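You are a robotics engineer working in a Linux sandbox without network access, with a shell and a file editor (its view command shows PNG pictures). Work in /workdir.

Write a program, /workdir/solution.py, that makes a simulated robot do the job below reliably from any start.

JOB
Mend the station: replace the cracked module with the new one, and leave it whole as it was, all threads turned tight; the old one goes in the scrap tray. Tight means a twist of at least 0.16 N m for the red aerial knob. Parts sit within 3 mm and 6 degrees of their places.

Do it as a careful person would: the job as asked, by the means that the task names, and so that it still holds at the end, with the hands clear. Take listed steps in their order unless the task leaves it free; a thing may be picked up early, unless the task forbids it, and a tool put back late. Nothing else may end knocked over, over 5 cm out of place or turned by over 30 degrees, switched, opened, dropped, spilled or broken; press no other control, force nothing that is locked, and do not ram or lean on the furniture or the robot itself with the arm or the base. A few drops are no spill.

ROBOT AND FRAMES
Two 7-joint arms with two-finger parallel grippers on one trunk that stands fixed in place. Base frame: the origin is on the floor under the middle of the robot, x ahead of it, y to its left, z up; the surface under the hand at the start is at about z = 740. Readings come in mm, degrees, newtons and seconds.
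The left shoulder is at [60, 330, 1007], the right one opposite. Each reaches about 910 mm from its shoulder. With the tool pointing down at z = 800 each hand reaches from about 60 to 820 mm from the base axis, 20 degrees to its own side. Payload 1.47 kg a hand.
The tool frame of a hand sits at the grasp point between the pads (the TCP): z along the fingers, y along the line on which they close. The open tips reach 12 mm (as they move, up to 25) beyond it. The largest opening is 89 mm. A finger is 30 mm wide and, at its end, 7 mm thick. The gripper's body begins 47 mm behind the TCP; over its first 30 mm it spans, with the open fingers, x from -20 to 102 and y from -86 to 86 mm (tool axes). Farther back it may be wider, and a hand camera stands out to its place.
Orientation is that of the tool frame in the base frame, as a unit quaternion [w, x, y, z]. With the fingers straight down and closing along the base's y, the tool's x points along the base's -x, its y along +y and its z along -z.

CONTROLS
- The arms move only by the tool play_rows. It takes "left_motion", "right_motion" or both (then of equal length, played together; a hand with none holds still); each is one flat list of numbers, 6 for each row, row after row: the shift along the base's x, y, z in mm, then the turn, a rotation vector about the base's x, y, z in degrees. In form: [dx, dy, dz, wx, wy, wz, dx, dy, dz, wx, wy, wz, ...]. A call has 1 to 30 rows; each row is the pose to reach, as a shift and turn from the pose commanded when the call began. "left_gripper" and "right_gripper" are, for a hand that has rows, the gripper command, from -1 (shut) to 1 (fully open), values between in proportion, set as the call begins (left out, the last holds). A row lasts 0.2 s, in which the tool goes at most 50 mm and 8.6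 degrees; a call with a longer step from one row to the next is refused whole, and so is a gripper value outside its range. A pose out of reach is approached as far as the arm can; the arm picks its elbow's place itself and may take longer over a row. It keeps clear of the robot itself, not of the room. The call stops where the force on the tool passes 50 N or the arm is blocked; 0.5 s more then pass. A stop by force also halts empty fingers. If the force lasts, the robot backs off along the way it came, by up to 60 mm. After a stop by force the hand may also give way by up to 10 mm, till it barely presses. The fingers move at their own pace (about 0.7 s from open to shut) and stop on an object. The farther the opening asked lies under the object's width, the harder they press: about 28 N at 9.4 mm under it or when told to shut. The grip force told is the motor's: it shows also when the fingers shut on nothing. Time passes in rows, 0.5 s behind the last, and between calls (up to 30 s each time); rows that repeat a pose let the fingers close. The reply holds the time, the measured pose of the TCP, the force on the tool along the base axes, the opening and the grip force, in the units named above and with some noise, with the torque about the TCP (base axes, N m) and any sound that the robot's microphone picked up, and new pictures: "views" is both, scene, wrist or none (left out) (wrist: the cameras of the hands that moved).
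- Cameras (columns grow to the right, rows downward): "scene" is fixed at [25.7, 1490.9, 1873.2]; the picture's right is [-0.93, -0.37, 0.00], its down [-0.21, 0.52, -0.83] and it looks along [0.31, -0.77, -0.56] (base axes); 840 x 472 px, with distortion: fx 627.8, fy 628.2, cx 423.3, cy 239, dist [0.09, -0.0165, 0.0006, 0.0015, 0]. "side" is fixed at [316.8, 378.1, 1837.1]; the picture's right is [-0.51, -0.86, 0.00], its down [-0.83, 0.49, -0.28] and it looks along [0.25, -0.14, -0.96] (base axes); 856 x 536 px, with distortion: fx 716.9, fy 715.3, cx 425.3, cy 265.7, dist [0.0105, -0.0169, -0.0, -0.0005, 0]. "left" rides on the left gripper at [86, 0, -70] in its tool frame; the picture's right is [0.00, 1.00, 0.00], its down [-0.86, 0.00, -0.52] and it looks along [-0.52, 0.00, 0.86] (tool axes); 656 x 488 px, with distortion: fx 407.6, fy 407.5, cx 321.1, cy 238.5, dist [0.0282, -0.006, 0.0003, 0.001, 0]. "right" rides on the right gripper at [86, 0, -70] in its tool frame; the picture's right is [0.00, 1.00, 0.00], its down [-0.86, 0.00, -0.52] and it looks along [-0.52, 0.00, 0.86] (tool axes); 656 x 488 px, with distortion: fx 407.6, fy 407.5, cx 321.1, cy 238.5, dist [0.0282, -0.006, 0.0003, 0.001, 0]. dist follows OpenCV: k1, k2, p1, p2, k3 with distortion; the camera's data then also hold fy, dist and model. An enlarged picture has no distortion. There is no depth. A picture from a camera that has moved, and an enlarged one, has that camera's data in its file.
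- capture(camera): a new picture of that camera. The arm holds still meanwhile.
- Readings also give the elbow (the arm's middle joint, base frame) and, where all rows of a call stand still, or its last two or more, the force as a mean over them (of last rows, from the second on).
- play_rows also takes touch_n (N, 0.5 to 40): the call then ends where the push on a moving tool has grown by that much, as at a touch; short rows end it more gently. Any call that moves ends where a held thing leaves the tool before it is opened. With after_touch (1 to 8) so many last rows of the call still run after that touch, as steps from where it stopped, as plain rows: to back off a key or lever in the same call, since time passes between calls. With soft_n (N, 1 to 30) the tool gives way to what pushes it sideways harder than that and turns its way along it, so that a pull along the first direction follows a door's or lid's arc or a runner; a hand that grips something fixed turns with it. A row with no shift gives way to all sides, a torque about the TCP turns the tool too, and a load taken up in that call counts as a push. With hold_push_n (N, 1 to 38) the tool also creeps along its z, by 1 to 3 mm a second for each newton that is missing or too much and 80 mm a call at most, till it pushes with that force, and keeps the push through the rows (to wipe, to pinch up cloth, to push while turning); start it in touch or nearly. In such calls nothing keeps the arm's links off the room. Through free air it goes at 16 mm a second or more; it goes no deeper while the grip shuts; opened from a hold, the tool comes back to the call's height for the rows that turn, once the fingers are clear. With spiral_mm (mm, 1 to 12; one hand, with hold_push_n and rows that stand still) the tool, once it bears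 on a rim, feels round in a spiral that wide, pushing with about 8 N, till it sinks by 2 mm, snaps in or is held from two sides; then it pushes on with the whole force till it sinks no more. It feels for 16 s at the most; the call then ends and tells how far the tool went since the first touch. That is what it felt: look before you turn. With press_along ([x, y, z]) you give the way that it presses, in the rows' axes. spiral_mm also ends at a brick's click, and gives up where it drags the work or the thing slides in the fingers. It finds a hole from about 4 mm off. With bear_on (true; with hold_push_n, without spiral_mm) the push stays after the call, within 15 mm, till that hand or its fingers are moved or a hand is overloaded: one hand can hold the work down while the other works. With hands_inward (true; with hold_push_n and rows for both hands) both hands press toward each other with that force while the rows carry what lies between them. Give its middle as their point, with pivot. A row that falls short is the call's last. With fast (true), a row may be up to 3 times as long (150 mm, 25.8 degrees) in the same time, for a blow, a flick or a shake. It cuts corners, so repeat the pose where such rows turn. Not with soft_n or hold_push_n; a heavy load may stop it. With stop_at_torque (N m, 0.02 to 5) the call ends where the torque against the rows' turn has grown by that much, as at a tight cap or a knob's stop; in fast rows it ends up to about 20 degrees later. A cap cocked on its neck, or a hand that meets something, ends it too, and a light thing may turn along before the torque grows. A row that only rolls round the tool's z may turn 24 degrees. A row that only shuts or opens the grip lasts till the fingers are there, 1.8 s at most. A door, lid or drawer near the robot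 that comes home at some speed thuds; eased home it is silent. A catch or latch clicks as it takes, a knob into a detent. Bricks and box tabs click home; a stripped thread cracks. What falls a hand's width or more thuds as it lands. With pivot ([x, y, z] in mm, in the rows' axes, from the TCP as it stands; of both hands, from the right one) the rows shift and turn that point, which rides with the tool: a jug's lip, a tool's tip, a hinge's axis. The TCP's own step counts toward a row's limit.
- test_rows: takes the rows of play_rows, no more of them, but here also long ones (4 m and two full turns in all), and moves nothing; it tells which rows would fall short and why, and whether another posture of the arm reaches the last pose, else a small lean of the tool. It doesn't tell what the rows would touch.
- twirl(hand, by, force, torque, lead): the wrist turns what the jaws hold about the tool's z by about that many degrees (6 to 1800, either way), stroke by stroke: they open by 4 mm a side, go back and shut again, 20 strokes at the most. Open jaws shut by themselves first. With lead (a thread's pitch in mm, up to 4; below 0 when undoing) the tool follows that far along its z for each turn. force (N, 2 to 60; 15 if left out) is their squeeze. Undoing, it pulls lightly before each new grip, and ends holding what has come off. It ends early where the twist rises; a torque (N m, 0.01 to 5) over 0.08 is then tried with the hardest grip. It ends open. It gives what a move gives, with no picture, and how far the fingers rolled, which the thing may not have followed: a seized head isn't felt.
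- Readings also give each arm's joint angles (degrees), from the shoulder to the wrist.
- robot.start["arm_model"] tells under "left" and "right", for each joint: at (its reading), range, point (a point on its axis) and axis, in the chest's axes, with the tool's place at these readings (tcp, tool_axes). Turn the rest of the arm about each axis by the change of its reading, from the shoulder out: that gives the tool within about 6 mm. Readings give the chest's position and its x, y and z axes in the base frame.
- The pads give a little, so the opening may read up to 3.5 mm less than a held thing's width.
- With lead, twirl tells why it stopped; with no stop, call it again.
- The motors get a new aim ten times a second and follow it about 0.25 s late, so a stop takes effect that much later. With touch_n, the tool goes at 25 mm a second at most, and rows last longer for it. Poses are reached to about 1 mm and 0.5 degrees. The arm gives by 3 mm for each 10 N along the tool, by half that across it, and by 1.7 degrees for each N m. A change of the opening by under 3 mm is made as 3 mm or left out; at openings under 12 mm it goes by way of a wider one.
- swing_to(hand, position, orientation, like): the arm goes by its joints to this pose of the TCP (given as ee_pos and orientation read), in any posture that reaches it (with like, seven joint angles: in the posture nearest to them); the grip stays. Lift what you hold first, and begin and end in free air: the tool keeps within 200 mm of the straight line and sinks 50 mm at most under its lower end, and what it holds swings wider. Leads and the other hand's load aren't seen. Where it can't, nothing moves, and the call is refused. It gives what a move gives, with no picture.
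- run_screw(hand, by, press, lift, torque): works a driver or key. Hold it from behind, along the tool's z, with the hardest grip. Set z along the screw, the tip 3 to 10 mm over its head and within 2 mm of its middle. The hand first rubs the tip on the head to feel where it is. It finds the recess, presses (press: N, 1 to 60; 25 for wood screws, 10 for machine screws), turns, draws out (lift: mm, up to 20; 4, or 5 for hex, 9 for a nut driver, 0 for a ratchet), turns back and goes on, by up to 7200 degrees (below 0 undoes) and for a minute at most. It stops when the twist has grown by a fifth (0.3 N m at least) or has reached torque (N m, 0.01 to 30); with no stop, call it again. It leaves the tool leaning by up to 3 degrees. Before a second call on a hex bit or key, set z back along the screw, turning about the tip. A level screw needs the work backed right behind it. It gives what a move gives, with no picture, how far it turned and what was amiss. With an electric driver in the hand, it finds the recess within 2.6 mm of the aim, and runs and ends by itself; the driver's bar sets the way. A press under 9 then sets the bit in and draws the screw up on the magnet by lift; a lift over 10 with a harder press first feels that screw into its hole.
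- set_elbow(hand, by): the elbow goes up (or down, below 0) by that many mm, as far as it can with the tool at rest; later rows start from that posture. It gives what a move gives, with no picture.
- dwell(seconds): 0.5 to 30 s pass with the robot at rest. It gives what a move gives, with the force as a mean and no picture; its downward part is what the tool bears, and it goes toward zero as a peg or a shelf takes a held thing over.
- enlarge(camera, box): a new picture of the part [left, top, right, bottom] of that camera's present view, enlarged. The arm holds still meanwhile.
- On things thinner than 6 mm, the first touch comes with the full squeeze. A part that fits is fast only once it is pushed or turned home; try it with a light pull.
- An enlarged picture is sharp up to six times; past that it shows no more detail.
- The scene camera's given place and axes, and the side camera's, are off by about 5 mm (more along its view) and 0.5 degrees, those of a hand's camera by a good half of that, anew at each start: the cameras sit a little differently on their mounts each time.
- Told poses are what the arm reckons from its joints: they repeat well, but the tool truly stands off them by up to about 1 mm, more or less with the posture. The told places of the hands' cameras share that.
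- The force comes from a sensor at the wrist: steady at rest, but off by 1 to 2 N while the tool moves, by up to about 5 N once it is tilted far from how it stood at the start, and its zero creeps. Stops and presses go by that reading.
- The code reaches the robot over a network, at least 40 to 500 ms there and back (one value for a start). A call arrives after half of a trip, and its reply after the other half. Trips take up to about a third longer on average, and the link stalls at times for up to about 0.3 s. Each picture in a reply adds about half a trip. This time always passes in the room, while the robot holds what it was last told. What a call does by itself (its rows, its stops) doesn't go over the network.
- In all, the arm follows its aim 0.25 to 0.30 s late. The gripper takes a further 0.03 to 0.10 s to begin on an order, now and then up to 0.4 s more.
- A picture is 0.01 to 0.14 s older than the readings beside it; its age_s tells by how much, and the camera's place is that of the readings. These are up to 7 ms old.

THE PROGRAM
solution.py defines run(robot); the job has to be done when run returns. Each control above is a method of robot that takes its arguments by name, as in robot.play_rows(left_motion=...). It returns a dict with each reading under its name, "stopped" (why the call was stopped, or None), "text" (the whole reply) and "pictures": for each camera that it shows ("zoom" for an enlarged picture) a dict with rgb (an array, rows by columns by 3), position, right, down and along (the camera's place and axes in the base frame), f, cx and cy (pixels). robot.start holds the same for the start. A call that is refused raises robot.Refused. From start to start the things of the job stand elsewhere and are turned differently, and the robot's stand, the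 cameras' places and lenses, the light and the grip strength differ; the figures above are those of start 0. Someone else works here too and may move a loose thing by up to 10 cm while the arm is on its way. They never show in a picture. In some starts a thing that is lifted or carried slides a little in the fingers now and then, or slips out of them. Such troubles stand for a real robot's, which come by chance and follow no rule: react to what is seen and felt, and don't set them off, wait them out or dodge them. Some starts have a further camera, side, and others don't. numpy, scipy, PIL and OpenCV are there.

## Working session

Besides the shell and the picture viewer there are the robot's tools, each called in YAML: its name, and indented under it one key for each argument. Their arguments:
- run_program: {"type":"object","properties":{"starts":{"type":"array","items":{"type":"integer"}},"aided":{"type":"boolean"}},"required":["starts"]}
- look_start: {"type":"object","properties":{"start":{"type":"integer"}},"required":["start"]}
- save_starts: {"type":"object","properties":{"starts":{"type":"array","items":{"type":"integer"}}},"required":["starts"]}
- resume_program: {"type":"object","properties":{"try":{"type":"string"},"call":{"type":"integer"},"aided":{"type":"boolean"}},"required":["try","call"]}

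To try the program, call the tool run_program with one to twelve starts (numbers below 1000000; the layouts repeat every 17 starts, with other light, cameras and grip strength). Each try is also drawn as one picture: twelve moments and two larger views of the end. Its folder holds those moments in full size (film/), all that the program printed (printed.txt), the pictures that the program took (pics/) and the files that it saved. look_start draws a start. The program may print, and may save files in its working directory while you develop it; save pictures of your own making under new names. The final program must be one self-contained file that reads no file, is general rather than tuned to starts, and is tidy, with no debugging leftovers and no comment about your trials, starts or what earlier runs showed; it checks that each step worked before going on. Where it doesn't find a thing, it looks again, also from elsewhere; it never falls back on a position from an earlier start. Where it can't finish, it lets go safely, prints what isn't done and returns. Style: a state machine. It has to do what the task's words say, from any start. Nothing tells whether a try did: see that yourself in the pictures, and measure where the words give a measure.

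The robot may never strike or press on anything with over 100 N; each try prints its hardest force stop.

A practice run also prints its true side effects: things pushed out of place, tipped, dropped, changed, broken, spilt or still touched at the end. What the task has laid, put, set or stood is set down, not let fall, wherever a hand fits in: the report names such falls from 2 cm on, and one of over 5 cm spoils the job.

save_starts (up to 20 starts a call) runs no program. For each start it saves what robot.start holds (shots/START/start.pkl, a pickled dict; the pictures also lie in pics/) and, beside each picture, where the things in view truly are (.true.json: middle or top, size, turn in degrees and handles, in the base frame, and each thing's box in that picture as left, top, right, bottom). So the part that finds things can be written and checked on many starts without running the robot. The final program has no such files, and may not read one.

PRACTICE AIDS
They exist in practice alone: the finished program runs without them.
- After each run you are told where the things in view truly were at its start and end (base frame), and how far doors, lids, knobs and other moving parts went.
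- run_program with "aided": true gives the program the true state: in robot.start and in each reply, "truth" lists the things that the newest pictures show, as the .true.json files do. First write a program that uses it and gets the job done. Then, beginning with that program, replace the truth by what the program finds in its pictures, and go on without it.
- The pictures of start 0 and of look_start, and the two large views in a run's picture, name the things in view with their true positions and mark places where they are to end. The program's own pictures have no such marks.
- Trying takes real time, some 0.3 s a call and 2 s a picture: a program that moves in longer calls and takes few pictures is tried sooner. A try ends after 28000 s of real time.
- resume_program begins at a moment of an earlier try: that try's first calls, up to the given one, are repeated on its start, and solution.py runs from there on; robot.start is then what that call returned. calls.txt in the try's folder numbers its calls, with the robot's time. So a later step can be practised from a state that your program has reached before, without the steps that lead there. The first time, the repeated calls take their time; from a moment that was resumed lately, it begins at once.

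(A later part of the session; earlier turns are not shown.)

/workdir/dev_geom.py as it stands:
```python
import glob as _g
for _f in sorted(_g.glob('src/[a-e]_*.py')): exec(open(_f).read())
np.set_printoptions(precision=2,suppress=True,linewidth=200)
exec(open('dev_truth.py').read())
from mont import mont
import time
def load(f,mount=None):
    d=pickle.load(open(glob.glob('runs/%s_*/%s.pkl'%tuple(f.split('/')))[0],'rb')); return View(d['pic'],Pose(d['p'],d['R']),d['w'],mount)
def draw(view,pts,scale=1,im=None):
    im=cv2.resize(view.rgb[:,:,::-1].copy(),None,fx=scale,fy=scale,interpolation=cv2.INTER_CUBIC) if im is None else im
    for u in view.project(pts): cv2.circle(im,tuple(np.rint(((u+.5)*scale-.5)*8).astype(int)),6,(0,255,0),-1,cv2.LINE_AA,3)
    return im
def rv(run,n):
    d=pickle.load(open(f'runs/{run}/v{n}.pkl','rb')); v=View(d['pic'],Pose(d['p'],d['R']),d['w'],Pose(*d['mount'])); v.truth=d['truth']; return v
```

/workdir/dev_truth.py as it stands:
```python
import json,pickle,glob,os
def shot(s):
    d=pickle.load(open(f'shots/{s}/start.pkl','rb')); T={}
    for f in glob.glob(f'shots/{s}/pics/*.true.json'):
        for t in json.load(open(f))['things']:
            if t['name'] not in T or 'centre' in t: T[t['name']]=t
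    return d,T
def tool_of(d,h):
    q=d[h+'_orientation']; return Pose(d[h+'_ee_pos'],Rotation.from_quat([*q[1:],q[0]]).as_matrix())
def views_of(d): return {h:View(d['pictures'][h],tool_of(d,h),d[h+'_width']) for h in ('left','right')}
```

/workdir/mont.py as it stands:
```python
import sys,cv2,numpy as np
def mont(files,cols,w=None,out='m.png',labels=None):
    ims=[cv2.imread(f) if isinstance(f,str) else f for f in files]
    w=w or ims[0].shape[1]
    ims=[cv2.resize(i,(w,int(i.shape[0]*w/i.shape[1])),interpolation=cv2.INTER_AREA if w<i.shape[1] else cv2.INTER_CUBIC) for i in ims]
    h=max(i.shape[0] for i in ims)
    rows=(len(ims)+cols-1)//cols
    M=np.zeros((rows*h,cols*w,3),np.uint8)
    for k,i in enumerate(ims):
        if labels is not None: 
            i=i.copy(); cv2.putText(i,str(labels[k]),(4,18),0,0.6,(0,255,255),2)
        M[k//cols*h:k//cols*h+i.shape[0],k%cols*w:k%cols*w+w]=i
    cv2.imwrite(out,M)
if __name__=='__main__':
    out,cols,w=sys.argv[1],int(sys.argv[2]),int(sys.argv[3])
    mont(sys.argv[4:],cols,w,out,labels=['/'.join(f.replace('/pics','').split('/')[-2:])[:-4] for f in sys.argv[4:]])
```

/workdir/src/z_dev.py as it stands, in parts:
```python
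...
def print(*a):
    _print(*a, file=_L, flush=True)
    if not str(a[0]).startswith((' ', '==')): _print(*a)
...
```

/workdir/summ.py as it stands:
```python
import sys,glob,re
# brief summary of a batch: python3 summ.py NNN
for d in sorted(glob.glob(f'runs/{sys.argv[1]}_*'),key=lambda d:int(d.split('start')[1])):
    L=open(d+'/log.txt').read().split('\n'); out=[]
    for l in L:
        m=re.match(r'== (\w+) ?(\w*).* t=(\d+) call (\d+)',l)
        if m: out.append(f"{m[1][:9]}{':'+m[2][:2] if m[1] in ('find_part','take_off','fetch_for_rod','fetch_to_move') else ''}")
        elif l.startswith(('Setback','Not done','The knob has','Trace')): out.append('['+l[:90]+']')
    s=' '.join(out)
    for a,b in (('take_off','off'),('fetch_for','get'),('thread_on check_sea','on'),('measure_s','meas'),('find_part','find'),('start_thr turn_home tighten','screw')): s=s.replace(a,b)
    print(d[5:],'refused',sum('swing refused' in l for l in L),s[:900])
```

run_program:
  starts: [1,2,3,7,9,10,11,12,13,14,15,16]
  aided: true

```text
start 1: the program ran to its end; ended at 695 s after 330 calls; force stops 0; side effects: none; picture: runs/028_start1/film.png
truly, at the start (base frame, mm): station stand middle [561.0, 235.0, 840.0], turned -134.0 degrees; engine module middle [561.0, 235.0, 795.0], turned -134.0 degrees; new module middle [567.0, -20.0, 768.0], turned 91.0 degrees; habitat ring middle [561.0, 235.0, 859.0], turned -134.0 degrees; crew module middle [561.0, 235.0, 889.0], turned -134.0 degrees; solar array middle [561.0, 235.0, 912.0], turned -134.0 degrees; red aerial knob middle [561.0, 235.0, 938.0], turned -134.0 degrees; cracked module middle [561.0, 235.0, 826.0], turned -134.0 degrees; scrap tray top [566.0, -143.0, 752.0], turned -91.0 degrees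; scrap tray middle [566.0, -143.0, 761.0], turned -91.0 degrees
truly, at the end (base frame, mm): station stand middle [561.0, 234.0, 840.0], turned -135.0 degrees; engine module middle [561.0, 234.0, 795.0], turned -135.0 degrees; new module middle [561.0, 234.0, 826.0], turned 103.0 degrees; habitat ring middle [561.0, 234.0, 859.0], turned -135.0 degrees; crew module middle [561.0, 234.0, 889.0], turned -135.0 degrees; solar array middle [561.0, 234.0, 912.0], turned -135.0 degrees; red aerial knob middle [561.0, 234.0, 938.0], turned -23.0 degrees; cracked module middle [569.0, -140.0, 772.0], turned -134.0 degrees; scrap tray top [566.0, -143.0, 752.0], turned -91.0 degrees
The knob is turned to 0.27 N m
The station is mended
END robot time 695.0 real 840.7506697177887 calls 330

start 2: the program ran to its end; ended at 711 s after 330 calls; force stops 0; side effects: none; picture: runs/028_start2/film.png
truly, at the start (base frame, mm): station stand middle [550.0, 320.0, 840.0], turned -67.0 degrees; engine module middle [550.0, 320.0, 795.0], turned -67.0 degrees; new module middle [379.0, 34.0, 760.0], turned -33.0 degrees; habitat ring middle [550.0, 320.0, 859.0], turned -67.0 degrees; crew module middle [550.0, 320.0, 889.0], turned -67.0 degrees; solar array middle [550.0, 320.0, 912.0], turned -67.0 degrees; red aerial knob middle [550.0, 320.0, 938.0], turned -67.0 degrees; cracked module middle [550.0, 320.0, 826.0], turned -67.0 degrees; scrap tray top [571.0, -12.0, 752.0], turned -88.0 degrees; scrap tray middle [571.0, -12.0, 761.0], turned -88.0 degrees; station board middle [595.0, 279.0, 744.0], turned -88.0 degrees
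truly, at the end (base frame, mm): station stand middle [550.0, 319.0, 840.0], turned -67.0 degrees; engine module middle [550.0, 319.0, 795.0], turned -67.0 degrees; new module middle [550.0, 318.0, 826.0], turned -35.0 degrees; habitat ring middle [550.0, 319.0, 859.0], turned -67.0 degrees; crew module middle [550.0, 319.0, 889.0], turned -66.0 degrees; solar array middle [550.0, 319.0, 912.0], turned -67.0 degrees; red aerial knob middle [550.0, 319.0, 938.0], turned 135.0 degrees; cracked module middle [571.0, -10.0, 772.0], turned -66.0 degrees; scrap tray top [570.0, -12.0, 752.0], turned -88.0 degrees
The knob is turned to 0.27 N m
The station is mended
END robot time 710.8 real 858.8773183822632 calls 330

start 3: the program ran to its end; ended at 753 s after 364 calls; force stops 0; side effects: none; picture: runs/028_start3/film.png
truly, at the start (base frame, mm): station stand middle [606.0, 121.0, 840.0], turned -67.0 degrees; engine module middle [606.0, 121.0, 795.0], turned -67.0 degrees; new module middle [477.0, -34.0, 765.0], turned 28.0 degrees; habitat ring middle [606.0, 121.0, 859.0], turned -67.0 degrees; crew module middle [606.0, 121.0, 889.0], turned -67.0 degrees; solar array middle [606.0, 121.0, 912.0], turned -67.0 degrees; red aerial knob middle [606.0, 121.0, 938.0], turned -67.0 degrees; cracked module middle [606.0, 121.0, 826.0], turned -67.0 degrees; scrap tray top [621.0, -122.0, 752.0], turned -87.0 degrees
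truly, at the end (base frame, mm): station stand middle [607.0, 121.0, 840.0], turned -67.0 degrees; engine module middle [606.0, 122.0, 795.0], turned -68.0 degrees; new module middle [607.0, 121.0, 826.0], turned 32.0 degrees; habitat ring middle [607.0, 121.0, 859.0], turned -68.0 degrees; crew module middle [607.0, 121.0, 889.0], turned -79.0 degrees; solar array middle [607.0, 121.0, 912.0], turned -68.0 degrees; red aerial knob middle [607.0, 121.0, 938.0], turned 9.0 degrees; cracked module middle [623.0, -123.0, 772.0], turned -67.0 degrees; scrap tray top [621.0, -122.0, 752.0], turned -87.0 degrees
Setback in thread_on: the aerial knob does not come off the rod
The knob is turned to 0.27 N m
The station is mended
END robot time 753.1 real 875.4063246250153 calls 364

start 7: the program ran to its end; ended at 2038 s after 924 calls; force stops 0; side effects: none; picture: runs/028_start7/film.png
truly, at the start (base frame, mm): station stand middle [705.0, 106.0, 840.0], turned -106.0 degrees; engine module middle [705.0, 106.0, 795.0], turned -106.0 degrees; new module middle [606.0, -136.0, 768.0], turned -14.0 degrees; habitat ring middle [705.0, 106.0, 859.0], turned -106.0 degrees; crew module middle [705.0, 106.0, 889.0], turned -106.0 degrees; solar array middle [705.0, 106.0, 912.0], turned -106.0 degrees; red aerial knob middle [705.0, 106.0, 938.0], turned -106.0 degrees; cracked module middle [705.0, 106.0, 826.0], turned -106.0 degrees; scrap tray top [716.0, -242.0, 752.0], turned -87.0 degrees
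truly, at the end (base frame, mm): station stand middle [706.0, 106.0, 840.0], turned -105.0 degrees; engine module middle [706.0, 106.0, 795.0], turned -105.0 degrees; new module middle [706.0, 106.0, 826.0], turned -14.0 degrees; habitat ring middle [706.0, 106.0, 859.0], turned -105.0 degrees; crew module middle [706.0, 106.0, 889.0], turned -106.0 degrees; solar array middle [706.0, 106.0, 912.0], turned 75.0 degrees; red aerial knob middle [706.0, 106.0, 938.0], turned 122.0 degrees; cracked module middle [715.0, -241.0, 772.0], turned -104.0 degrees; scrap tray top [716.0, -242.0, 752.0], turned -87.0 degrees
Setback in fetch_for_rod: the new module is not where it was
Setback in fetch_for_rod: the new module is not where it was
Setback in fetch_for_rod: the new module is not where it was
Setback in fetch_for_rod: the new module is not where it was
Setback in fetch_for_rod: the new module is not where it was
Setback in fetch_for_rod: the solar array has slipped out of the fingers
The knob is turned to 0.27 N m
Setback in inspect: the cracked module is not where it was
Setback in find_part: the cracked module is not to be found
Setback in find_part: the cracked module is not to be found
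Setback in find_part: the cracked module is not to be found
Setback in find_part: the cracked module is not to be found
Setback in find_part: the cracked module is not to be found
Setback in find_part: the cracked module is not to be found
Setback in find_part: the cracked module is not to be found
Setback in find_part: the cracked module is not to be found
Not done: the last check of the result
END robot time 2037.4 real 1899.7568776607513 calls 924

start 9: the program ran to its end; ended at 779 s after 327 calls; force stops 0; side effects: none; picture: runs/028_start9/film.png
truly, at the start (base frame, mm): station stand middle [709.0, 210.0, 840.0], turned -60.0 degrees; engine module middle [709.0, 210.0, 795.0], turned -60.0 degrees; new module middle [491.0, 62.0, 760.0], turned 45.0 degrees; habitat ring middle [709.0, 210.0, 860.0], turned -60.0 degrees; crew module middle [709.0, 210.0, 889.0], turned -60.0 degrees; solar array middle [709.0, 210.0, 912.0], turned -60.0 degrees; red aerial knob middle [709.0, 210.0, 938.0], turned -60.0 degrees; cracked module middle [709.0, 210.0, 826.0], turned -60.0 degrees; scrap tray top [634.0, -82.0, 752.0], turned -94.0 degrees
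truly, at the end (base frame, mm): station stand middle [711.0, 209.0, 840.0], turned -58.0 degrees; engine module middle [712.0, 209.0, 795.0], turned -58.0 degrees; new module middle [712.0, 209.0, 826.0], turned 42.0 degrees; habitat ring middle [712.0, 209.0, 859.0], turned -58.0 degrees; crew module middle [712.0, 209.0, 889.0], turned -57.0 degrees; solar array middle [712.0, 209.0, 912.0], turned -58.0 degrees; red aerial knob middle [711.0, 209.0, 938.0], turned -1.0 degrees; cracked module middle [636.0, -80.0, 772.0], turned -57.0 degrees; scrap tray top [634.0, -82.0, 752.0], turned -94.0 degrees
The knob is turned to 0.27 N m
The station is mended
END robot time 779.3 real 903.3025329113007 calls 327

start 10: the program ran to its end; ended at 704 s after 330 calls; force stops 0; side effects: none; picture: runs/028_start10/film.png
truly, at the start (base frame, mm): station stand middle [575.0, 126.0, 840.0], turned -81.0 degrees; engine module middle [575.0, 126.0, 795.0], turned -81.0 degrees; new module middle [435.0, -146.0, 765.0], turned 51.0 degrees; habitat ring middle [575.0, 126.0, 860.0], turned -81.0 degrees; crew module middle [575.0, 126.0, 889.0], turned -81.0 degrees; solar array middle [575.0, 126.0, 912.0], turned -81.0 degrees; red aerial knob middle [575.0, 126.0, 938.0], turned -81.0 degrees; cracked module middle [575.0, 126.0, 826.0], turned -81.0 degrees; scrap tray top [424.0, -11.0, 750.0], turned 75.0 degrees; scrap tray middle [423.0, -11.0, 759.0], turned 75.0 degrees
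truly, at the end (base frame, mm): station stand middle [575.0, 124.0, 840.0], turned -79.0 degrees; engine module middle [575.0, 124.0, 795.0], turned -79.0 degrees; new module middle [575.0, 124.0, 826.0], turned 96.0 degrees; habitat ring middle [575.0, 124.0, 859.0], turned -79.0 degrees; crew module middle [575.0, 124.0, 889.0], turned -87.0 degrees; solar array middle [575.0, 124.0, 912.0], turned -80.0 degrees; red aerial knob middle [575.0, 124.0, 938.0], turned -25.0 degrees; cracked module middle [426.0, -10.0, 770.0], turned -78.0 degrees; scrap tray top [424.0, -11.0, 750.0], turned 75.0 degrees
The knob is turned to 0.27 N m
The station is mended
END robot time 703.6 real 828.5731704235077 calls 330

start 11: the program ran to its end; ended at 1113 s after 473 calls; force stops 0; side effects: none; picture: runs/028_start11/film.png
truly, at the start (base frame, mm): station stand middle [610.0, 131.0, 840.0], turned -125.0 degrees; engine module middle [610.0, 131.0, 795.0], turned -125.0 degrees; new module middle [469.0, -138.0, 764.0], turned -69.0 degrees; habitat ring middle [610.0, 131.0, 859.0], turned -125.0 degrees; crew module middle [610.0, 131.0, 889.0], turned -125.0 degrees; solar array middle [610.0, 131.0, 912.0], turned -125.0 degrees; red aerial knob middle [610.0, 131.0, 938.0], turned -125.0 degrees; cracked module middle [610.0, 131.0, 826.0], turned -125.0 degrees; scrap tray top [604.0, -123.0, 752.0], turned 120.0 degrees; scrap tray middle [604.0, -123.0, 761.0], turned 120.0 degrees
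truly, at the end (base frame, mm): station stand middle [615.0, 128.0, 840.0], turned -120.0 degrees; engine module middle [615.0, 128.0, 795.0], turned -121.0 degrees; new module middle [615.0, 129.0, 826.0], turned -71.0 degrees; habitat ring middle [615.0, 129.0, 859.0], turned -120.0 degrees; crew module middle [615.0, 129.0, 889.0], turned -120.0 degrees; solar array middle [615.0, 129.0, 912.0], turned 60.0 degrees; red aerial knob middle [615.0, 128.0, 938.0], turned 71.0 degrees; cracked module middle [603.0, -127.0, 772.0], turned -123.0 degrees; scrap tray top [605.0, -122.0, 752.0], turned 120.0 degrees
The knob is turned to 0.27 N m
The knob is turned to 0.27 N m
The station is mended
END robot time 1112.9 real 1379.525485277176 calls 473

start 12: the program ran to its end; ended at 648 s after 322 calls; force stops 0; side effects: none; picture: runs/028_start12/film.png
truly, at the start (base frame, mm): station stand middle [588.0, 191.0, 840.0], turned -106.0 degrees; engine module middle [588.0, 191.0, 795.0], turned -106.0 degrees; new module middle [434.0, 4.0, 766.0], turned 178.0 degrees; habitat ring middle [588.0, 191.0, 860.0], turned -106.0 degrees; crew module middle [588.0, 191.0, 889.0], turned -106.0 degrees; solar array middle [588.0, 191.0, 912.0], turned -107.0 degrees; red aerial knob middle [588.0, 191.0, 938.0], turned -106.0 degrees; cracked module middle [588.0, 191.0, 826.0], turned -106.0 degrees; scrap tray top [570.0, -149.0, 752.0], turned -90.0 degrees
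truly, at the end (base frame, mm): station stand middle [589.0, 191.0, 840.0], turned -107.0 degrees; engine module middle [589.0, 191.0, 795.0], turned -107.0 degrees; new module middle [589.0, 191.0, 826.0], turned 174.0 degrees; habitat ring middle [589.0, 191.0, 859.0], turned -107.0 degrees; crew module middle [589.0, 191.0, 889.0], turned -107.0 degrees; solar array middle [589.0, 191.0, 912.0], turned -107.0 degrees; red aerial knob middle [589.0, 191.0, 938.0], turned 10.0 degrees; cracked module middle [570.0, -149.0, 772.0], turned -105.0 degrees; scrap tray top [570.0, -149.0, 752.0], turned -90.0 degrees
The knob is turned to 0.27 N m
The station is mended
END robot time 647.9 real 798.3239736557007 calls 322

start 13: the program ran to its end; ended at 805 s after 352 calls; force stops 0; side effects: none; picture: runs/028_start13/film.png
truly, at the start (base frame, mm): station stand middle [595.0, -5.0, 840.0], turned -142.0 degrees; engine module middle [595.0, -5.0, 795.0], turned -142.0 degrees; new module middle [456.0, -96.0, 768.0], turned 69.0 degrees; habitat ring middle [595.0, -5.0, 860.0], turned -142.0 degrees; crew module middle [595.0, -5.0, 889.0], turned -142.0 degrees; solar array middle [595.0, -5.0, 912.0], turned -142.0 degrees; red aerial knob middle [595.0, -5.0, 938.0], turned -142.0 degrees; cracked module middle [595.0, -5.0, 826.0], turned -142.0 degrees; scrap tray top [556.0, -178.0, 752.0], turned -94.0 degrees; station board middle [609.0, 30.0, 744.0], turned -90.0 degrees
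truly, at the end (base frame, mm): station stand middle [595.0, -6.0, 840.0], turned -142.0 degrees; engine module middle [595.0, -6.0, 795.0], turned -142.0 degrees; new module middle [595.0, -6.0, 826.0], turned 76.0 degrees; habitat ring middle [595.0, -5.0, 859.0], turned -142.0 degrees; crew module middle [595.0, -6.0, 889.0], turned -143.0 degrees; solar array middle [595.0, -6.0, 912.0], turned -142.0 degrees; red aerial knob middle [595.0, -6.0, 938.0], turned -36.0 degrees; cracked module middle [559.0, -175.0, 772.0], turned -142.0 degrees; scrap tray top [556.0, -178.0, 752.0], turned -94.0 degrees
Setback in thread_on: the aerial knob does not come off the rod
The knob is turned to 0.27 N m
The station is mended
END robot time 804.5 real 925.1498885154724 calls 350

start 14: the program ran to its end; ended at 740 s after 331 calls; force stops 0; side effects: none; picture: runs/028_start14/film.png
truly, at the start (base frame, mm): station stand middle [690.0, 64.0, 840.0], turned -117.0 degrees; engine module middle [690.0, 64.0, 795.0], turned -117.0 degrees; new module middle [421.0, -22.0, 760.0], turned -2.0 degrees; habitat ring middle [690.0, 64.0, 860.0], turned -117.0 degrees; crew module middle [690.0, 64.0, 889.0], turned -117.0 degrees; solar array middle [690.0, 64.0, 912.0], turned -117.0 degrees; red aerial knob middle [690.0, 64.0, 938.0], turned -117.0 degrees; cracked module middle [690.0, 64.0, 826.0], turned -117.0 degrees; scrap tray top [625.0, -190.0, 752.0], turned -90.0 degrees
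truly, at the end (base frame, mm): station stand middle [689.0, 64.0, 840.0], turned -117.0 degrees; engine module middle [690.0, 64.0, 795.0], turned -117.0 degrees; new module middle [690.0, 64.0, 826.0], turned -2.0 degrees; habitat ring middle [690.0, 64.0, 859.0], turned -117.0 degrees; crew module middle [690.0, 64.0, 889.0], turned -117.0 degrees; solar array middle [690.0, 64.0, 912.0], turned -117.0 degrees; red aerial knob middle [689.0, 64.0, 938.0], turned 97.0 degrees; cracked module middle [625.0, -192.0, 772.0], turned -116.0 degrees; scrap tray top [625.0, -190.0, 752.0], turned -90.0 degrees
The knob is turned to 0.27 N m
The station is mended
END robot time 739.9 real 862.6151795387268 calls 331

start 15: the program ran to its end; ended at 758 s after 327 calls; force stops 0; side effects: none; picture: runs/028_start15/film.png
truly, at the start (base frame, mm): station stand middle [606.0, 2.0, 840.0], turned -87.0 degrees; engine module middle [606.0, 2.0, 795.0], turned -87.0 degrees; new module middle [574.0, 147.0, 768.0], turned 130.0 degrees; habitat ring middle [606.0, 2.0, 859.0], turned -87.0 degrees; crew module middle [606.0, 2.0, 889.0], turned -87.0 degrees; solar array middle [606.0, 2.0, 912.0], turned -87.0 degrees; red aerial knob middle [606.0, 2.0, 938.0], turned -87.0 degrees; cracked module middle [606.0, 2.0, 826.0], turned -87.0 degrees; scrap tray top [516.0, -177.0, 752.0], turned 175.0 degrees; scrap tray middle [516.0, -177.0, 761.0], turned 175.0 degrees
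truly, at the end (base frame, mm): station stand middle [607.0, 1.0, 840.0], turned -87.0 degrees; engine module middle [607.0, 1.0, 795.0], turned -87.0 degrees; new module middle [607.0, 1.0, 826.0], turned 129.0 degrees; habitat ring middle [607.0, 1.0, 859.0], turned -87.0 degrees; crew module middle [607.0, 1.0, 889.0], turned -88.0 degrees; solar array middle [607.0, 1.0, 912.0], turned -88.0 degrees; red aerial knob middle [607.0, 1.0, 938.0], turned -1.0 degrees; cracked module middle [519.0, -175.0, 772.0], turned -87.0 degrees; scrap tray top [516.0, -177.0, 752.0], turned 175.0 degrees
The knob is turned to 0.27 N m
The station is mended
END robot time 757.9 real 883.5063426494598 calls 327

start 16: the program ran to its end; ended at 669 s after 332 calls; force stops 0; side effects: none; picture: runs/028_start16/film.png
truly, at the start (base frame, mm): station stand middle [661.0, 163.0, 840.0], turned -74.0 degrees; engine module middle [661.0, 163.0, 795.0], turned -74.0 degrees; new module middle [486.0, -118.0, 765.0], turned -30.0 degrees; habitat ring middle [661.0, 163.0, 860.0], turned -74.0 degrees; crew module middle [661.0, 163.0, 889.0], turned -74.0 degrees; solar array middle [661.0, 163.0, 912.0], turned -74.0 degrees; red aerial knob middle [661.0, 163.0, 938.0], turned -74.0 degrees; cracked module middle [661.0, 163.0, 826.0], turned -74.0 degrees; scrap tray top [601.0, -159.0, 752.0], turned 0.0 degrees
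truly, at the end (base frame, mm): station stand middle [660.0, 163.0, 840.0], turned -74.0 degrees; engine module middle [660.0, 163.0, 795.0], turned -74.0 degrees; new module middle [660.0, 163.0, 826.0], turned -30.0 degrees; habitat ring middle [661.0, 164.0, 859.0], turned -75.0 degrees; crew module middle [661.0, 163.0, 889.0], turned -75.0 degrees; solar array middle [661.0, 163.0, 912.0], turned -75.0 degrees; red aerial knob middle [660.0, 163.0, 938.0], turned 129.0 degrees; cracked module middle [602.0, -161.0, 772.0], turned -74.0 degrees; scrap tray top [601.0, -159.0, 752.0], turned 0.0 degrees
The knob is turned to 0.27 N m
The station is mended
END robot time 668.9 real 826.7637724876404 calls 332
```

```bash
cd /workdir; python3 summ.py 028 | cut -c1-700; L(){ sed 's/  */ /g' runs/$1/log.txt; }; L 028_start11 | grep -E '^== (unscrew|tighten|meas)|view.*stati' | cut -c1-110;  L 028_start11 | grep -A22 -m1 '== tighten' | grep -vE 'swing' | cut -c1-200
```

```text
028_start1 refused 0 survey meas find:sc find:ne unscrew park meas off:so park off:cr park off:ha park off:cr scrap get:ne get:ne get:ne on get:ha on get:cr on get:so on get:ae thread_on screw meas inspect retire
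028_start2 refused 0 survey meas find:sc find:ne unscrew park meas off:so park off:cr park off:ha park off:cr scrap get:ne on get:ha on get:cr on get:so on get:ae thread_on screw meas inspect retire
028_start3 refused 0 survey meas find:sc find:ne unscrew park meas off:so park off:cr park off:ha park off:cr scrap get:ne on get:ha on get:cr on get:so on get:ae get:ae thread_on [Setback in thread_on: the aerial knob does not come off the rod] recover park get:ae get:ae get:ae thread_on screw meas inspect retire
028_start7 refused 0 survey meas find:sc find:ne unscrew park meas off:so park off:cr park off:ha park off:cr park get scrap get:ne [Setback in get_rod: the new module is not where it was] recover find:ne get:ne [Setback in get_rod: the new module is not where it was] recover find:ne get:ne [Setback in get_rod: the new module is not where it was] recover find:ne get:ne [Setback in get_rod: the new module is not where it was] recover find:ne get:ne [Setback in get_rod: the new module is not where it was] recover find:ne get:ne on get:ha on get:cr on get:so [Setback in get_rod: the solar array has slipped out of the fingers] recover find:so get:so on get:ae thread_on screw meas inspect [Setbac
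028_start9 refused 0 survey meas find:sc find:ne unscrew park meas off:so park off:cr park off:ha park off:cr scrap get:ne on get:ha get:ha on get:cr on get:so on get:ae thread_on screw meas inspect retire
028_start10 refused 0 survey meas find:sc find:ne unscrew park meas off:so park off:cr park off:ha park off:cr scrap get:ne get:ne on get:ha on get:cr get:cr on get:so on get:ae thread_on screw meas inspect retire
028_start11 refused 0 survey meas find:sc find:ne unscrew park meas off:so park off:cr park off:ha park off:cr scrap get:ne on get:ha on get:cr on get:so get:so on get:ae get:ae get:ae thread_on screw meas unscrew park meas get:ae get:ae thread_on screw meas inspect retire
028_start12 refused 0 survey meas find:sc find:ne unscrew park meas off:so park off:cr park off:ha park off:cr scrap get:ne on get:ha on get:cr on get:so on get:ae thread_on screw meas inspect retire
028_start13 refused 2 survey meas find:sc find:ne unscrew park meas off:so park off:cr park off:ha park off:cr scrap get:ne on get:ha on get:cr on get:so on get:ae thread_on [Setback in thread_on: the aerial knob does not come off the rod] recover park get:ae thread_on screw meas inspect retire
028_start14 refused 0 survey meas find:sc find:ne unscrew park meas off:so park off:cr park off:ha park off:cr scrap get:ne get:ne on get:ha on get:cr on get:so on get:ae get:ae thread_on screw meas inspect retire
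028_start15 refused 0 survey meas find:sc find:ne unscrew park meas off:so park off:cr park off:ha park off:cr scrap get:ne on get:ha on get:cr on get:so on get:ae get:ae thread_on screw meas inspect retire
028_start16 refused 0 survey meas find:sc find:ne unscrew park meas off:so park off:cr park off:ha park off:cr scrap get:ne get:ne on get:ha on get:cr on get:so on get:ae get:ae thread_on screw meas inspect retire
== measure_station t=13 call 2
== unscrew aerial knob t=68 call 30
 view 11 (call 73) stati stand [611, 129, 840, -122, 0]; engin modul [611, 129, 795, -122, 0]; habit ring [611
== measure_station aerial knob t=198 call 77
== tighten aerial knob t=685 call 300
== measure_station aerial knob t=696 call 304
== unscrew aerial knob t=731 call 324
 view 48 (call 367) stati stand [614, 128, 840, -120, 0]; engin modul [614, 128, 795, -120, 0]; new modul [614
== measure_station aerial knob t=859 call 371
== tighten aerial knob t=1036 call 438
== measure_station aerial knob t=1046 call 442
== tighten aerial knob t=685 call 300
 #301 l4 @613.0 130.3 949.8 e 0.2 -0.1 0.1 h-77 J[27, 23, -9, 88, 3, 67, 121] s103 w40.4 P 0.1 -0.3 0.1 T0.01 
 #302 l2 @612.6 130.1 949.7 e -0.2 -0.3 -0.0 h-77 J[27, 23, -9, 88, 3, 67, 121] s103 w26.8 P -1.6 -0.1 0.2 T0.01 
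 #303 l30 stop_0.27 @612.7 130.2 949.7 e -0.1 -0.2 4.3 h-99 J[24, 23, -5, 88, 2, 68, 98] s102 w27.2 P -0.5 -0.4 -0.1 T-0.14 stopped in row 12 (left hand): the torque grew by the amount asked; the comm
The knob is turned to 0.27 N m
 #304 l2 @612.7 130.3 949.6 e 0.0 0.1 -0.1 h-99 J[24, 23, -6, 88, 2, 68, 99] s102 w43.2 P 0.2 0.0 -0.1 T0.0 
== measure_station aerial knob t=696 call 304
 #305 l3 @612.6 130.5 1055.0 e -0.1 0.3 0.0 h-99 J[24, 23, -6, 71, 2, 85, 99] s58 w88.8 P -0.4 -0.1 0.3 T0.01 
 #307 l1 @613.1 130.6 1038.0 e 0.3 0.2 0.0 h-65 J[24, 23, -6, 75, 2, 82, 133] s66 w88.8 P -0.2 -0.1 -0.2 T0.01 
 view 42 (call 308) aeria knob [612, 130, 938, -144, 0]
 fit v42 stand6 q0.51 p0.7 @614.7 130.9 747.6 y0.0 l0.2 mv -0.2 -1.3 -0.4 r -0.2 -0.1 0.0 | T 2.5 1.2 0.1 y123.0 l0
 fit v42 solar1 q0.62 p1.0 @614.4 131.1 901.6 y56.9 l0.2 mv 0.0 -0.3 0.0 r 0.0 0.0 -0.9 | T 2.4 1.1 -0.4 y-0.1 l0
 fit v42 habitat1 q0.51 p0.9 @614.6 131.3 845.7 y130.8 l0.2 mv 0.1 0.1 0.1 r 0.0 0.0 0.9 | T 2.6 1.4 -0.0 y-16.2 l0
 fit v42 stand7 q0.53 p0.8 @614.8 131.0 747.7 y0.0 l0.2 mv 0.0 0.1 0.1 r 0.1 0.0 -0.0 | T 2.6 1.2 0.2 y123.0 l0
 #309 l1 @613.1 130.8 1054.1 e 0.3 0.4 -0.9 h-65 J[24, 23, -6, 71, 2, 84, 133] s58 w88.8 P 0.1 -0.1 -0.3 T0.01 
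 #311 l2 @615.0 130.8 1013.2 e 0.2 -0.2 0.2 h-65 J[24, 23, -6, 78, 2, 78, 133] s76 w88.8 P -0.3 0.3 0.2 T0.01 
 view 43 (call 312) 
 fit v43 stand7 q0.58 p0.8 @614.7 130.7 747.7 y-0.0 l0.2 mv -0.0 -0.2 -0.0 r 0.0 -0.0 -0.0 | T 2.6 0.9 0.2 y123.0 l0
 #313 l2 @614.7 131.0 1055.1 e -0.1 0.0 0.1 h-65 J[24, 23, -6, 71, 2, 85, 133] s56 w88.8 P 0.6 -0.5 -0.6 T0.0 
 #315 l2 @614.9 130.9 1013.2 e 0.1 -0.1 0.2 h-155 J[20, 23, 0, 79, 0, 78, 45] s76 w88.8 P 0.3 -0.1 0.0 T-0.01 
```

```bash
cd /workdir && L(){ sed 's/  */ /g' runs/$1/log.txt; }; for s in 3 13; do L 028_start$s | grep -B12 -A3 -m1 'Setback' | cut -c1-170; echo; done
```

```text
 #258 swing l @[ 606 122 1055] m0.6 J[26, 22, -7, 73, 3, 84, 137] w28.0 
 #259 l2 @605.5 121.9 985.3 e -0.4 -0.1 0.4 h-61 J[26, 21, -7, 85, 3, 72, 137] s94 w28.0 P 0.1 -0.1 0.7 T0.0 
 view 39 (call 260) aeria knob [605, 123, 974, 0, 1]
 fit v39 aerial1 q0.62 p1.0 @605.5 122.4 956.4 y-171.0 l2.5 mv 1.1 0.2 2.0 r 0.8 2.6 0.0 | T 1.0 -1.1 -1.1 y-171.0 l1
 fit v39 aerial1 q0.63 p1.0 @605.5 122.5 956.5 y-171.0 l2.3 mv 1.2 0.3 1.8 r 0.7 2.4 -0.0 | T 0.9 -0.9 -1.0 y-171.0 l1
 fit v39 stand6 q0.61 p0.3 @606.9 121.0 748.0 y0.0 l0.0 mv 0.7 -0.4 0.0 r 0.0 0.0 0.0 | T 0.9 0.0 0.5 y67.0 l0
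 #261 l1 @604.6 121.5 974.0 e -0.8 -0.2 0.2 h-61 J[26, 20, -7, 90, 4, 67, 137] s109 w28.0 P 0.0 0.3 -0.2 T-0.01 
 #262 l6 touch4.0 @605.5 120.9 956.6 e 0.1 -0.8 4.6 h-61 J[26, 20, -7, 92, 4, 64, 136] s115 w28.0 P -0.1 0.2 0.3 T-0.02 TOUCH 
 #263 l2 touch4.0 @605.5 120.9 956.6 e 0.0 0.0 4.6 h-61 J[26, 20, -7, 92, 4, 64, 136] s115 w28.0 P 0.3 0.0 0.3 T-0.03 TOUCH 
 #264 l2 touch4.0 @605.5 120.9 956.6 e 0.0 0.0 4.6 h-61 J[26, 20, -7, 92, 4, 64, 136] s115 w28.0 P 0.4 -0.3 0.2 T-0.02 TOUCH 
 #265 l5 touch4.0 @605.5 121.0 956.7 e 0.0 0.1 -17.1 h-61 J[26, 20, -7, 92, 4, 64, 136] s115 w28.0 P 1.3 -0.6 -0.4 T0.0 TOUCH 
 #266 l5 touch4.0 @605.5 121.0 956.7 e 0.0 0.0 -17.1 h-61 J[26, 20, -7, 92, 4, 64, 136] s115 w28.0 P 1.4 -0.6 -0.5 T0.0 TOUCH 
Setback in thread_on: the aerial knob does not come off the rod
== recover aerial knob t=532 call 266
 #267 l5 touch4.0 @605.2 121.3 956.9 e -0.3 0.3 -16.9 h-61 J[26, 20, -7, 92, 4, 64, 136] s115 w28.0 P 0.7 -0.6 -0.4 T0.0 TOUCH 
 #268 l5 touch4.0 @605.1 121.7 973.9 e -0.1 0.4 0.1 h-61 J[26, 20, -7, 90, 4, 67, 137] s109 w28.0 P 0.0 0.2 -0.4 T-0.02 

 #255 l6 @379.2 56.0 1055.1 e -0.1 0.6 0.1 h18 J[36, -11, 3, 114, 0, 77, -121] s194 w26.7 P 0.5 -0.1 0.2 T0.0 
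 #256 swing l @[ 593 -6 1054] m0.9 J[34, 36, -4, 52, 2, 91, 138] w26.7 
 #257 l2 @593.7 -6.3 986.2 e -0.2 -0.1 1.2 h-73 J[32, 32, 0, 68, 0, 78, 139] s50 w26.7 P -0.1 0.1 0.3 T0.0 
 view 38 (call 258) aeria knob [595, -7, 976, 3, 1]
 fit v38 aerial1 q0.68 p1.0 @593.4 -8.3 959.1 y177.6 l1.1 mv -1.5 -1.0 0.1 r 0.2 1.2 -0.0 | T -1.5 -1.6 -0.4 y174.6 l1
 fit v38 stand6 q0.64 p0.6 @594.2 -6.5 748.0 y0.0 l0.0 mv 0.2 -0.1 0.0 r 0.0 0.0 0.0 | T -0.8 -0.5 0.5 y141.0 l0
 #259 l1 @593.9 -3.5 973.0 e -0.2 0.4 0.9 h-72 J[32, 31, 0, 72, 1, 74, 139] s60 w26.7 P 0.0 0.0 -0.4 T0.0 
 #260 l6 touch4.0 @594.1 -4.4 954.2 e -0.0 -0.5 3.9 h-72 J[32, 32, 0, 75, 1, 72, 139] s66 w26.7 P 0.2 -0.1 0.0 T-0.01 TOUCH 
 #261 l1 touch4.0 @594.1 -4.3 954.2 e 0.0 0.1 3.9 h-72 J[32, 32, 0, 75, 1, 72, 139] s66 w26.7 P 0.3 -0.3 -0.2 T0.0 TOUCH 
 #262 l1 touch4.0 @594.1 -4.3 954.2 e 0.0 0.0 3.9 h-72 J[32, 32, 0, 75, 1, 72, 139] s66 w26.7 P 0.3 -0.3 0.0 T0.01 TOUCH 
 #263 l5 touch4.0 @594.1 -4.3 954.2 e 0.0 0.0 -17.9 h-72 J[32, 32, 0, 75, 1, 72, 139] s66 w26.7 P 0.1 -0.2 -1.4 T0.01 TOUCH 
 #264 l5 touch4.0 @594.2 -4.2 954.5 e 0.1 0.1 -17.6 h-72 J[32, 32, 0, 75, 1, 72, 139] s66 w26.7 P 0.2 0.2 -0.7 T0.0 TOUCH 
Setback in thread_on: the aerial knob does not come off the rod
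== recover aerial knob t=588 call 264
 #265 l5 touch4.0 @594.1 -3.8 971.5 e -0.1 0.4 -0.6 h-72 J[32, 31, 0, 72, 1, 74, 139] s60 w26.7 P 0.2 -0.2 -0.7 T0.0 
== park aerial knob t=590 call 265
```

```bash
cd /workdir && L(){ sed 's/  */ /g' runs/$1/log.txt; }; python3 - <<'E'
import re,glob
for d in sorted(glob.glob('runs/028_*')):
    L=[re.sub(' +',' ',l) for l in open(d+'/log.txt')]
    idx=[i for i,l in enumerate(L) if l.startswith('==')]
    for a,b in zip(idx,idx[1:]):
        if L[a].startswith('== fetch_for_rod') and L[b].startswith('== fetch_for_rod'):
            fits=[l.strip() for l in L[a:b] if 'fit v' in l]
            best=max(fits,key=lambda l:float(re.search(r' q([\d.]+)',l)[1]))
            print(d[9:],len(fits),best[4:130])
E
echo; L 028_start7 | grep -B7 -m1 'Setback' | cut -c1-170;  L 028_start7 | grep -B9 -A14 -m1 'slipped' | cut -c1-170
```

```text
start1 4 v25 new1 q0.82 p1.0 @521.1 -25.6 749.3 y-0.0 l0.9 mv 6.1 4.5 4.3 r 0.8 -0.3 -0.0 | T 7.0 2.1 1.3 y-97.0 l1
start1 4 v26 new1 q0.86 p0.9 @504.7 -28.7 748.6 y-0.0 l0.2 mv 2.8 3.4 3.6 r 0.2 0.1 -0.0 | T -1.3 0.3 0.6 y-104.0 l0
start10 4 v25 new1 q0.88 p0.8 @439.4 -147.7 745.7 y0.0 l14.0 mv 5.1 0.0 0.7 r 0.0 -14.0 0.0 | T -0.5 -1.7 0.1 y-51.0 l14
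start10 3 v32 crew1 q0.84 p1.0 @511.9 -35.8 748.2 y-0.0 l0.4 mv 2.6 -2.0 3.2 r 0.0 0.4 -0.0 | T -0.0 -0.9 0.2 y86.0 l0
start11 4 v34 solar1 q0.67 p0.7 @395.3 354.5 740.0 y-122.2 l0.3 mv -0.3 -0.4 -0.0 r 0.3 0.0 0.0 | T 1.3 0.5 -0.0 y-0.2 l0
start11 2 v38 aerial1 q0.64 p1.0 @425.1 267.1 747.4 y-3.2 l30.0 mv -2.9 -0.7 2.4 r -14.9 26.1 0.4 | T 9.2 7.2 5.7 y-121.2 l0
start11 2 v39 aerial1 q0.66 p1.0 @425.6 265.4 740.2 y0.0 l0.1 mv -5.3 -3.7 -4.8 r 0.1 0.0 0.0 | T 2.6 1.3 0.7 y-118.0 l0
start11 2 v54 aerial1 q0.70 p1.0 @605.3 281.4 748.6 y-0.0 l1.4 mv -0.1 1.6 3.6 r 1.1 -0.8 -0.0 | T 2.0 1.1 1.1 y-69.0 l0
start14 4 v25 new1 q0.86 p0.6 @364.8 -14.0 740.5 y-0.0 l0.2 mv 2.4 5.4 -4.5 r 0.1 -0.1 -0.0 | T -0.2 -1.1 0.5 y1.0 l0
start14 2 v38 aerial1 q0.67 p1.0 @560.4 -4.9 748.1 y20.3 l1.0 mv 0.1 -0.6 0.1 r -0.9 -0.4 -0.0 | T -0.7 -0.6 0.6 y156.3 l0
start15 2 v37 aerial1 q0.72 p1.0 @410.6 158.9 742.7 y-0.0 l1.2 mv 0.6 2.0 -2.3 r 1.1 -0.4 -0.0 | T -0.5 -3.5 3.2 y-147.0 l0
start16 4 v25 new1 q0.86 p1.0 @489.1 -117.3 746.3 y0.0 l13.9 mv 6.3 -0.2 1.3 r 0.1 -13.9 0.1 | T -0.7 0.7 0.7 y30.0 l14
start16 2 v38 aerial1 q0.70 p1.0 @573.7 40.2 747.2 y0.0 l2.0 mv -0.6 -0.6 2.2 r -0.7 1.8 0.0 | T -1.8 1.4 -0.3 y95.0 l0
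start3 2 v37 aerial1 q0.70 p1.0 @411.2 115.4 740.6 y0.0 l0.3 mv -1.2 2.3 -4.4 r -0.2 -0.1 0.0 | T 0.2 0.4 1.1 y-171.0 l0
start3 2 v41 aerial1 q0.68 p1.0 @651.2 268.3 759.0 y-0.9 l27.8 mv 1.2 5.0 14.0 r -27.4 4.8 0.2 | T 2.5 10.9 9.6 y28.1 l0
start3 2 v42 aerial1 q0.74 p1.0 @650.8 265.2 748.4 y0.0 l1.4 mv 0.7 4.7 3.4 r 1.3 -0.3 0.0 | T 0.7 -0.2 0.9 y29.0 l0
start9 4 v28 habitat1 q0.64 p1.0 @701.3 394.0 748.4 y8.9 l0.1 mv -1.3 -3.4 3.4 r 0.1 -0.1 -1.1 | T 0.3 -0.0 -0.3 y-10.1 l0

 #188 swing l @[ 605 -128 1054] m1.5 J[23, 30, 15, 73, 20, 54, 125] w88.8 
 #189 l6 @605.5 -127.9 836.2 e -0.3 0.0 -0.9 h-80 J[21, 43, 18, 89, 27, 27, 110] s108 w88.8 P -0.1 0.1 -0.3 T-0.02 
 view 27 (call 190) crack modul [715, -241, 772, -104, 0]
 fit v27 new1 q0.80 p0.2 @607.4 -134.7 748.1 y0.0 l0.1 mv 0.4 -0.1 -0.5 r -0.2 -0.1 -0.0 | T 1.4 1.3 0.1 y14.0 l0
 fit v27 new1 q0.27 p1.0 @642.0 -97.0 751.2 y0.1 l6.3 mv 11.1 -3.3 6.2 r -6.1 -1.6 0.0 | T 35.5 41.1 3.1 y14.1 l0
 fit v27 new1 q0.25 p1.0 @645.2 -105.8 753.6 y1.2 l21.9 mv -0.1 -20.8 8.6 r -20.8 -6.9 -0.0 | T 36.9 37.3 4.1 y15.2 l0
 fit v27 new1 q0.29 p0.0 @701.2 -169.4 754.9 y3.1 l27.3 mv -2.9 -10.0 9.9 r -19.6 -19.1 -0.2 | T 88.8 -26.8 4.7 y17.1 l0
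Setback in fetch_for_rod: the new module is not where it was
 #294 l3 @667.2 121.1 1055.6 e -0.6 -0.2 0.6 h-60 J[22, 40, -8, 44, 5, 94, 136] s12 w88.8 P 0.0 -0.1 0.6 T-0.01 
 #295 swing l @[ 702 324 1054] m0.8 J[-1, 41, 4, 43, -2, 95, 18] w88.8 
 #296 l6 @709.9 324.8 829.5 e -0.2 0.2 -0.5 h-163 J[0, 43, 0, 77, 0, 59, 17] s70 w88.8 P -0.1 0.3 0.3 T-0.01 
 view 46 (call 297) 
 fit v46 solar1 q0.78 p0.5 @711.2 324.6 748.6 y-178.0 l0.3 mv 1.1 0.0 0.6 r -0.0 0.3 -0.1 | T 1.3 1.6 0.6 y0.0 l0
 #298 l1 @711.4 324.2 810.2 e 0.0 -0.5 -0.4 h-163 J[0, 45, 0, 76, 0, 58, 17] s69 w50.0 P 0.1 -0.6 0.0 T0.0 
 #299 l8 touch3 @711.8 324.5 775.2 e 0.4 -0.2 -0.4 h-163 J[0, 48, 0, 77, 0, 54, 17] s71 w50.0 P 0.1 -0.2 0.6 T-0.01 
 #300 l2 @711.7 324.5 775.4 e 0.3 -0.2 -0.2 h-163 J[0, 48, 0, 77, 0, 54, 17] s71 w28.8 P 0.1 -0.4 0.7 T-0.01 
 #301 l4 @711.9 324.8 831.3 e 0.5 0.1 0.7 h-163 J[0, 44, 0, 75, 0, 60, 17] s67 w0.0 P 0.0 -0.5 0.0 T-0.01 stopped in row 4 (left hand): the held thing left the tool; the 
Setback in fetch_for_rod: the solar array has slipped out of the fingers
== recover solar array t=652 call 301
 #302 l2 @711.9 324.8 831.1 e 0.0 0.0 -0.2 h-163 J[0, 44, 0, 75, 0, 60, 17] s67 w30.0 P 0.2 -0.4 0.0 T-0.01 
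 #303 l6 @700.5 324.8 1054.8 e 0.6 -0.1 -0.2 h-163 J[0, 40, 0, 43, 0, 95, 17] s11 w30.0 P 0.4 -0.4 -0.1 T-0.01 
== find_part solar array t=656 call 303
 #304 l1 @700.4 324.5 1055.1 e 0.5 -0.4 0.1 h-163 J[0, 41, 0, 43, 0, 95, 17] s11 w88.8 P 0.3 -0.3 0.6 T-0.02 
 #305 swing l @[ 702 324 1055] m1.1 J[1, 41, -2, 43, 1, 95, 134] w88.8 
 #306 l4 @711.6 324.5 897.5 e 0.0 -0.2 -0.5 h-45 J[2, 40, -3, 71, 2, 68, 134] s56 w88.8 P 0.2 -0.3 -0.3 T-0.01 
 view 47 (call 307) 
 fit v47 solar1 q0.74 p0.7 @710.0 325.0 748.1 y2.1 l0.7 mv -1.6 0.2 0.1 r -0.6 0.3 2.1 | T 1.0 1.1 0.1 y0.1 l0
== fetch_for_rod solar array t=663 call 307
 #308 l4 @701.4 324.7 1054.0 e -0.2 -0.1 -1.0 h-45 J[2, 40, -3, 44, 2, 94, 134] s12 w88.8 P 0.2 0.2 0.4 T-0.02 
 #309 swing l @[ 700 325 1054] m1.0 J[0, 41, 1, 43, 0, 95, 17] w88.8 
 #310 l6 @710.8 325.5 831.8 e 0.7 0.3 1.7 h-163 J[0, 43, 1, 76, 0, 60, 17] s68 w88.8 P 0.1 -0.1 0.5 T-0.02 
 view 48 (call 311) 
```

View /workdir/runs/028_start11/film.png

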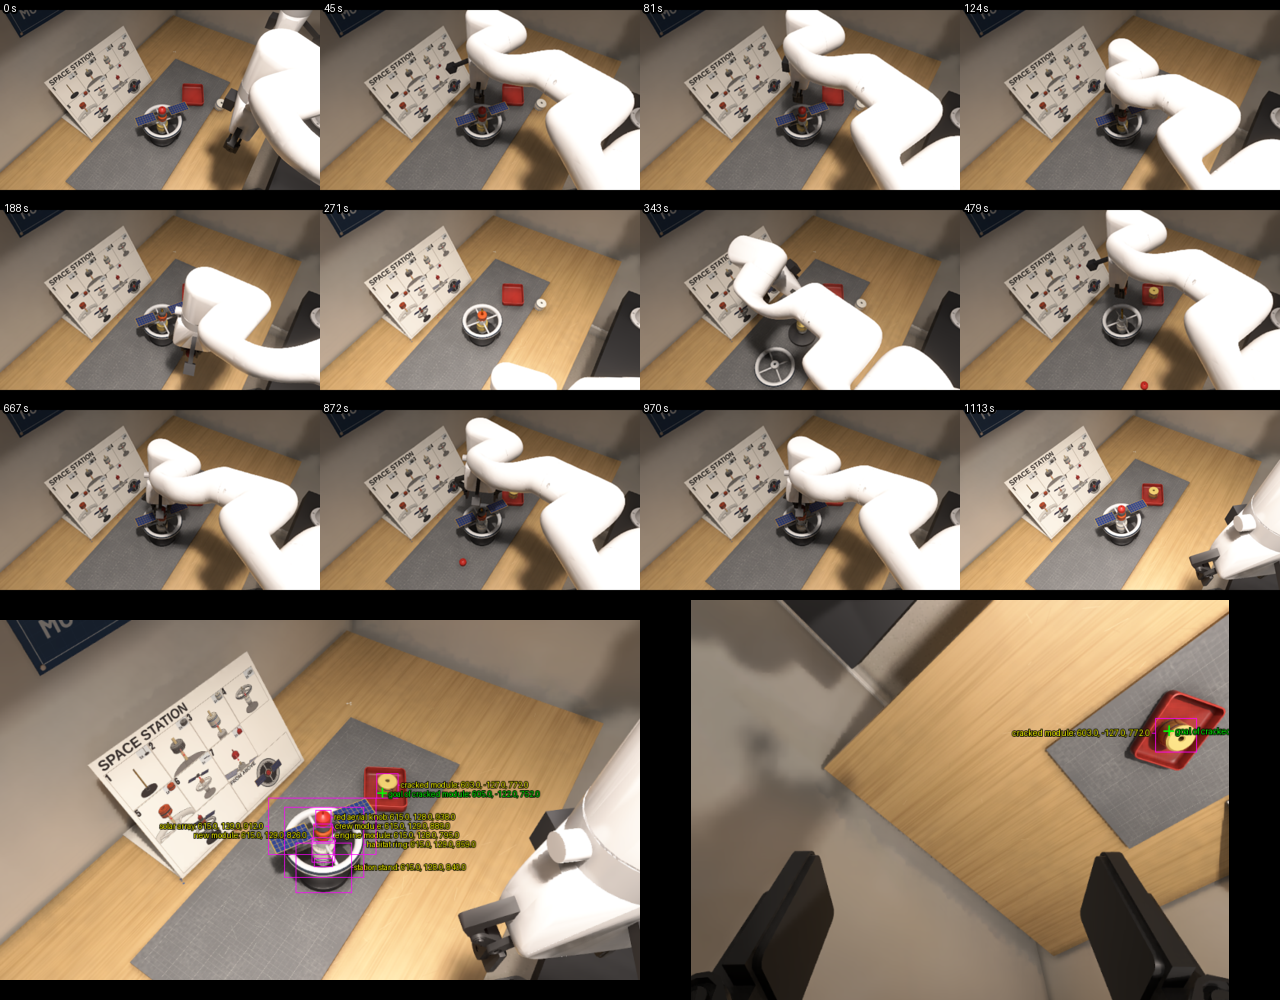

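```bash
cd /workdir && cat > /tmp/a.py <<'E'
exec(open('dev_geom.py').read())
ims=[rv(r,n).rgb[:,:,::-1] for r,n in (('028_start11',42),('028_start11',38),('028_start7',27),('028_start9',28))]
cv2.imwrite('v/a.png',np.vstack([np.hstack(ims[:2]),np.hstack(ims[2:])]))
E
python3 /tmp/a.py;  sed 's/  */ /g' runs/028_start11/log.txt | grep -A13 -m1 '== unscrew' | grep '#' | cut -c1-130 | tail -7
```

```text
 #36 l10 touch3 @612.0 131.9 948.8 e 0.1 -0.1 -0.2 h20 J[6, 24, 16, 89, -7, 67, -135] s105 w48.4 P 0.7 0.0 -0.2 T0.0 
 #37 l4 @612.1 131.8 949.1 e 0.2 -0.2 0.1 h6 J[4, 24, 18, 89, -8, 67, -149] s105 w40.4 P 0.6 -0.2 -0.1 T0.0 
 #38 l2 @612.0 131.4 949.2 e 0.1 -0.6 0.2 h6 J[4, 24, 18, 89, -8, 67, -149] s105 w27.6 P 0.9 -1.9 -0.2 T0.02 
 #39 l13 @611.0 132.5 949.7 e -0.9 0.5 4.4 h82 J[13, 23, 8, 89, -3, 67, -76] s105 w27.2 P -4.5 1.4 6.6 T-0.02 
 #40 l13 @611.7 129.9 950.2 e -0.2 -2.1 2.4 h-50 J[40, 25, -25, 89, 11, 68, 143] s105 w27.2 P 0.3 -3.4 2.2 T-0.02 
 #41 l16 @611.4 131.7 950.9 e -0.5 -0.3 0.6 h17 J[4, 24, 19, 89, -8, 68, -137] s105 w39.2 P -0.1 0.2 0.0 T0.0 
 #42 l2 @611.7 131.4 950.9 e -0.2 -0.6 0.6 h18 J[4, 24, 18, 89, -8, 68, -137] s105 w27.6 P 1.1 -1.5 0.0 T-0.01 
```

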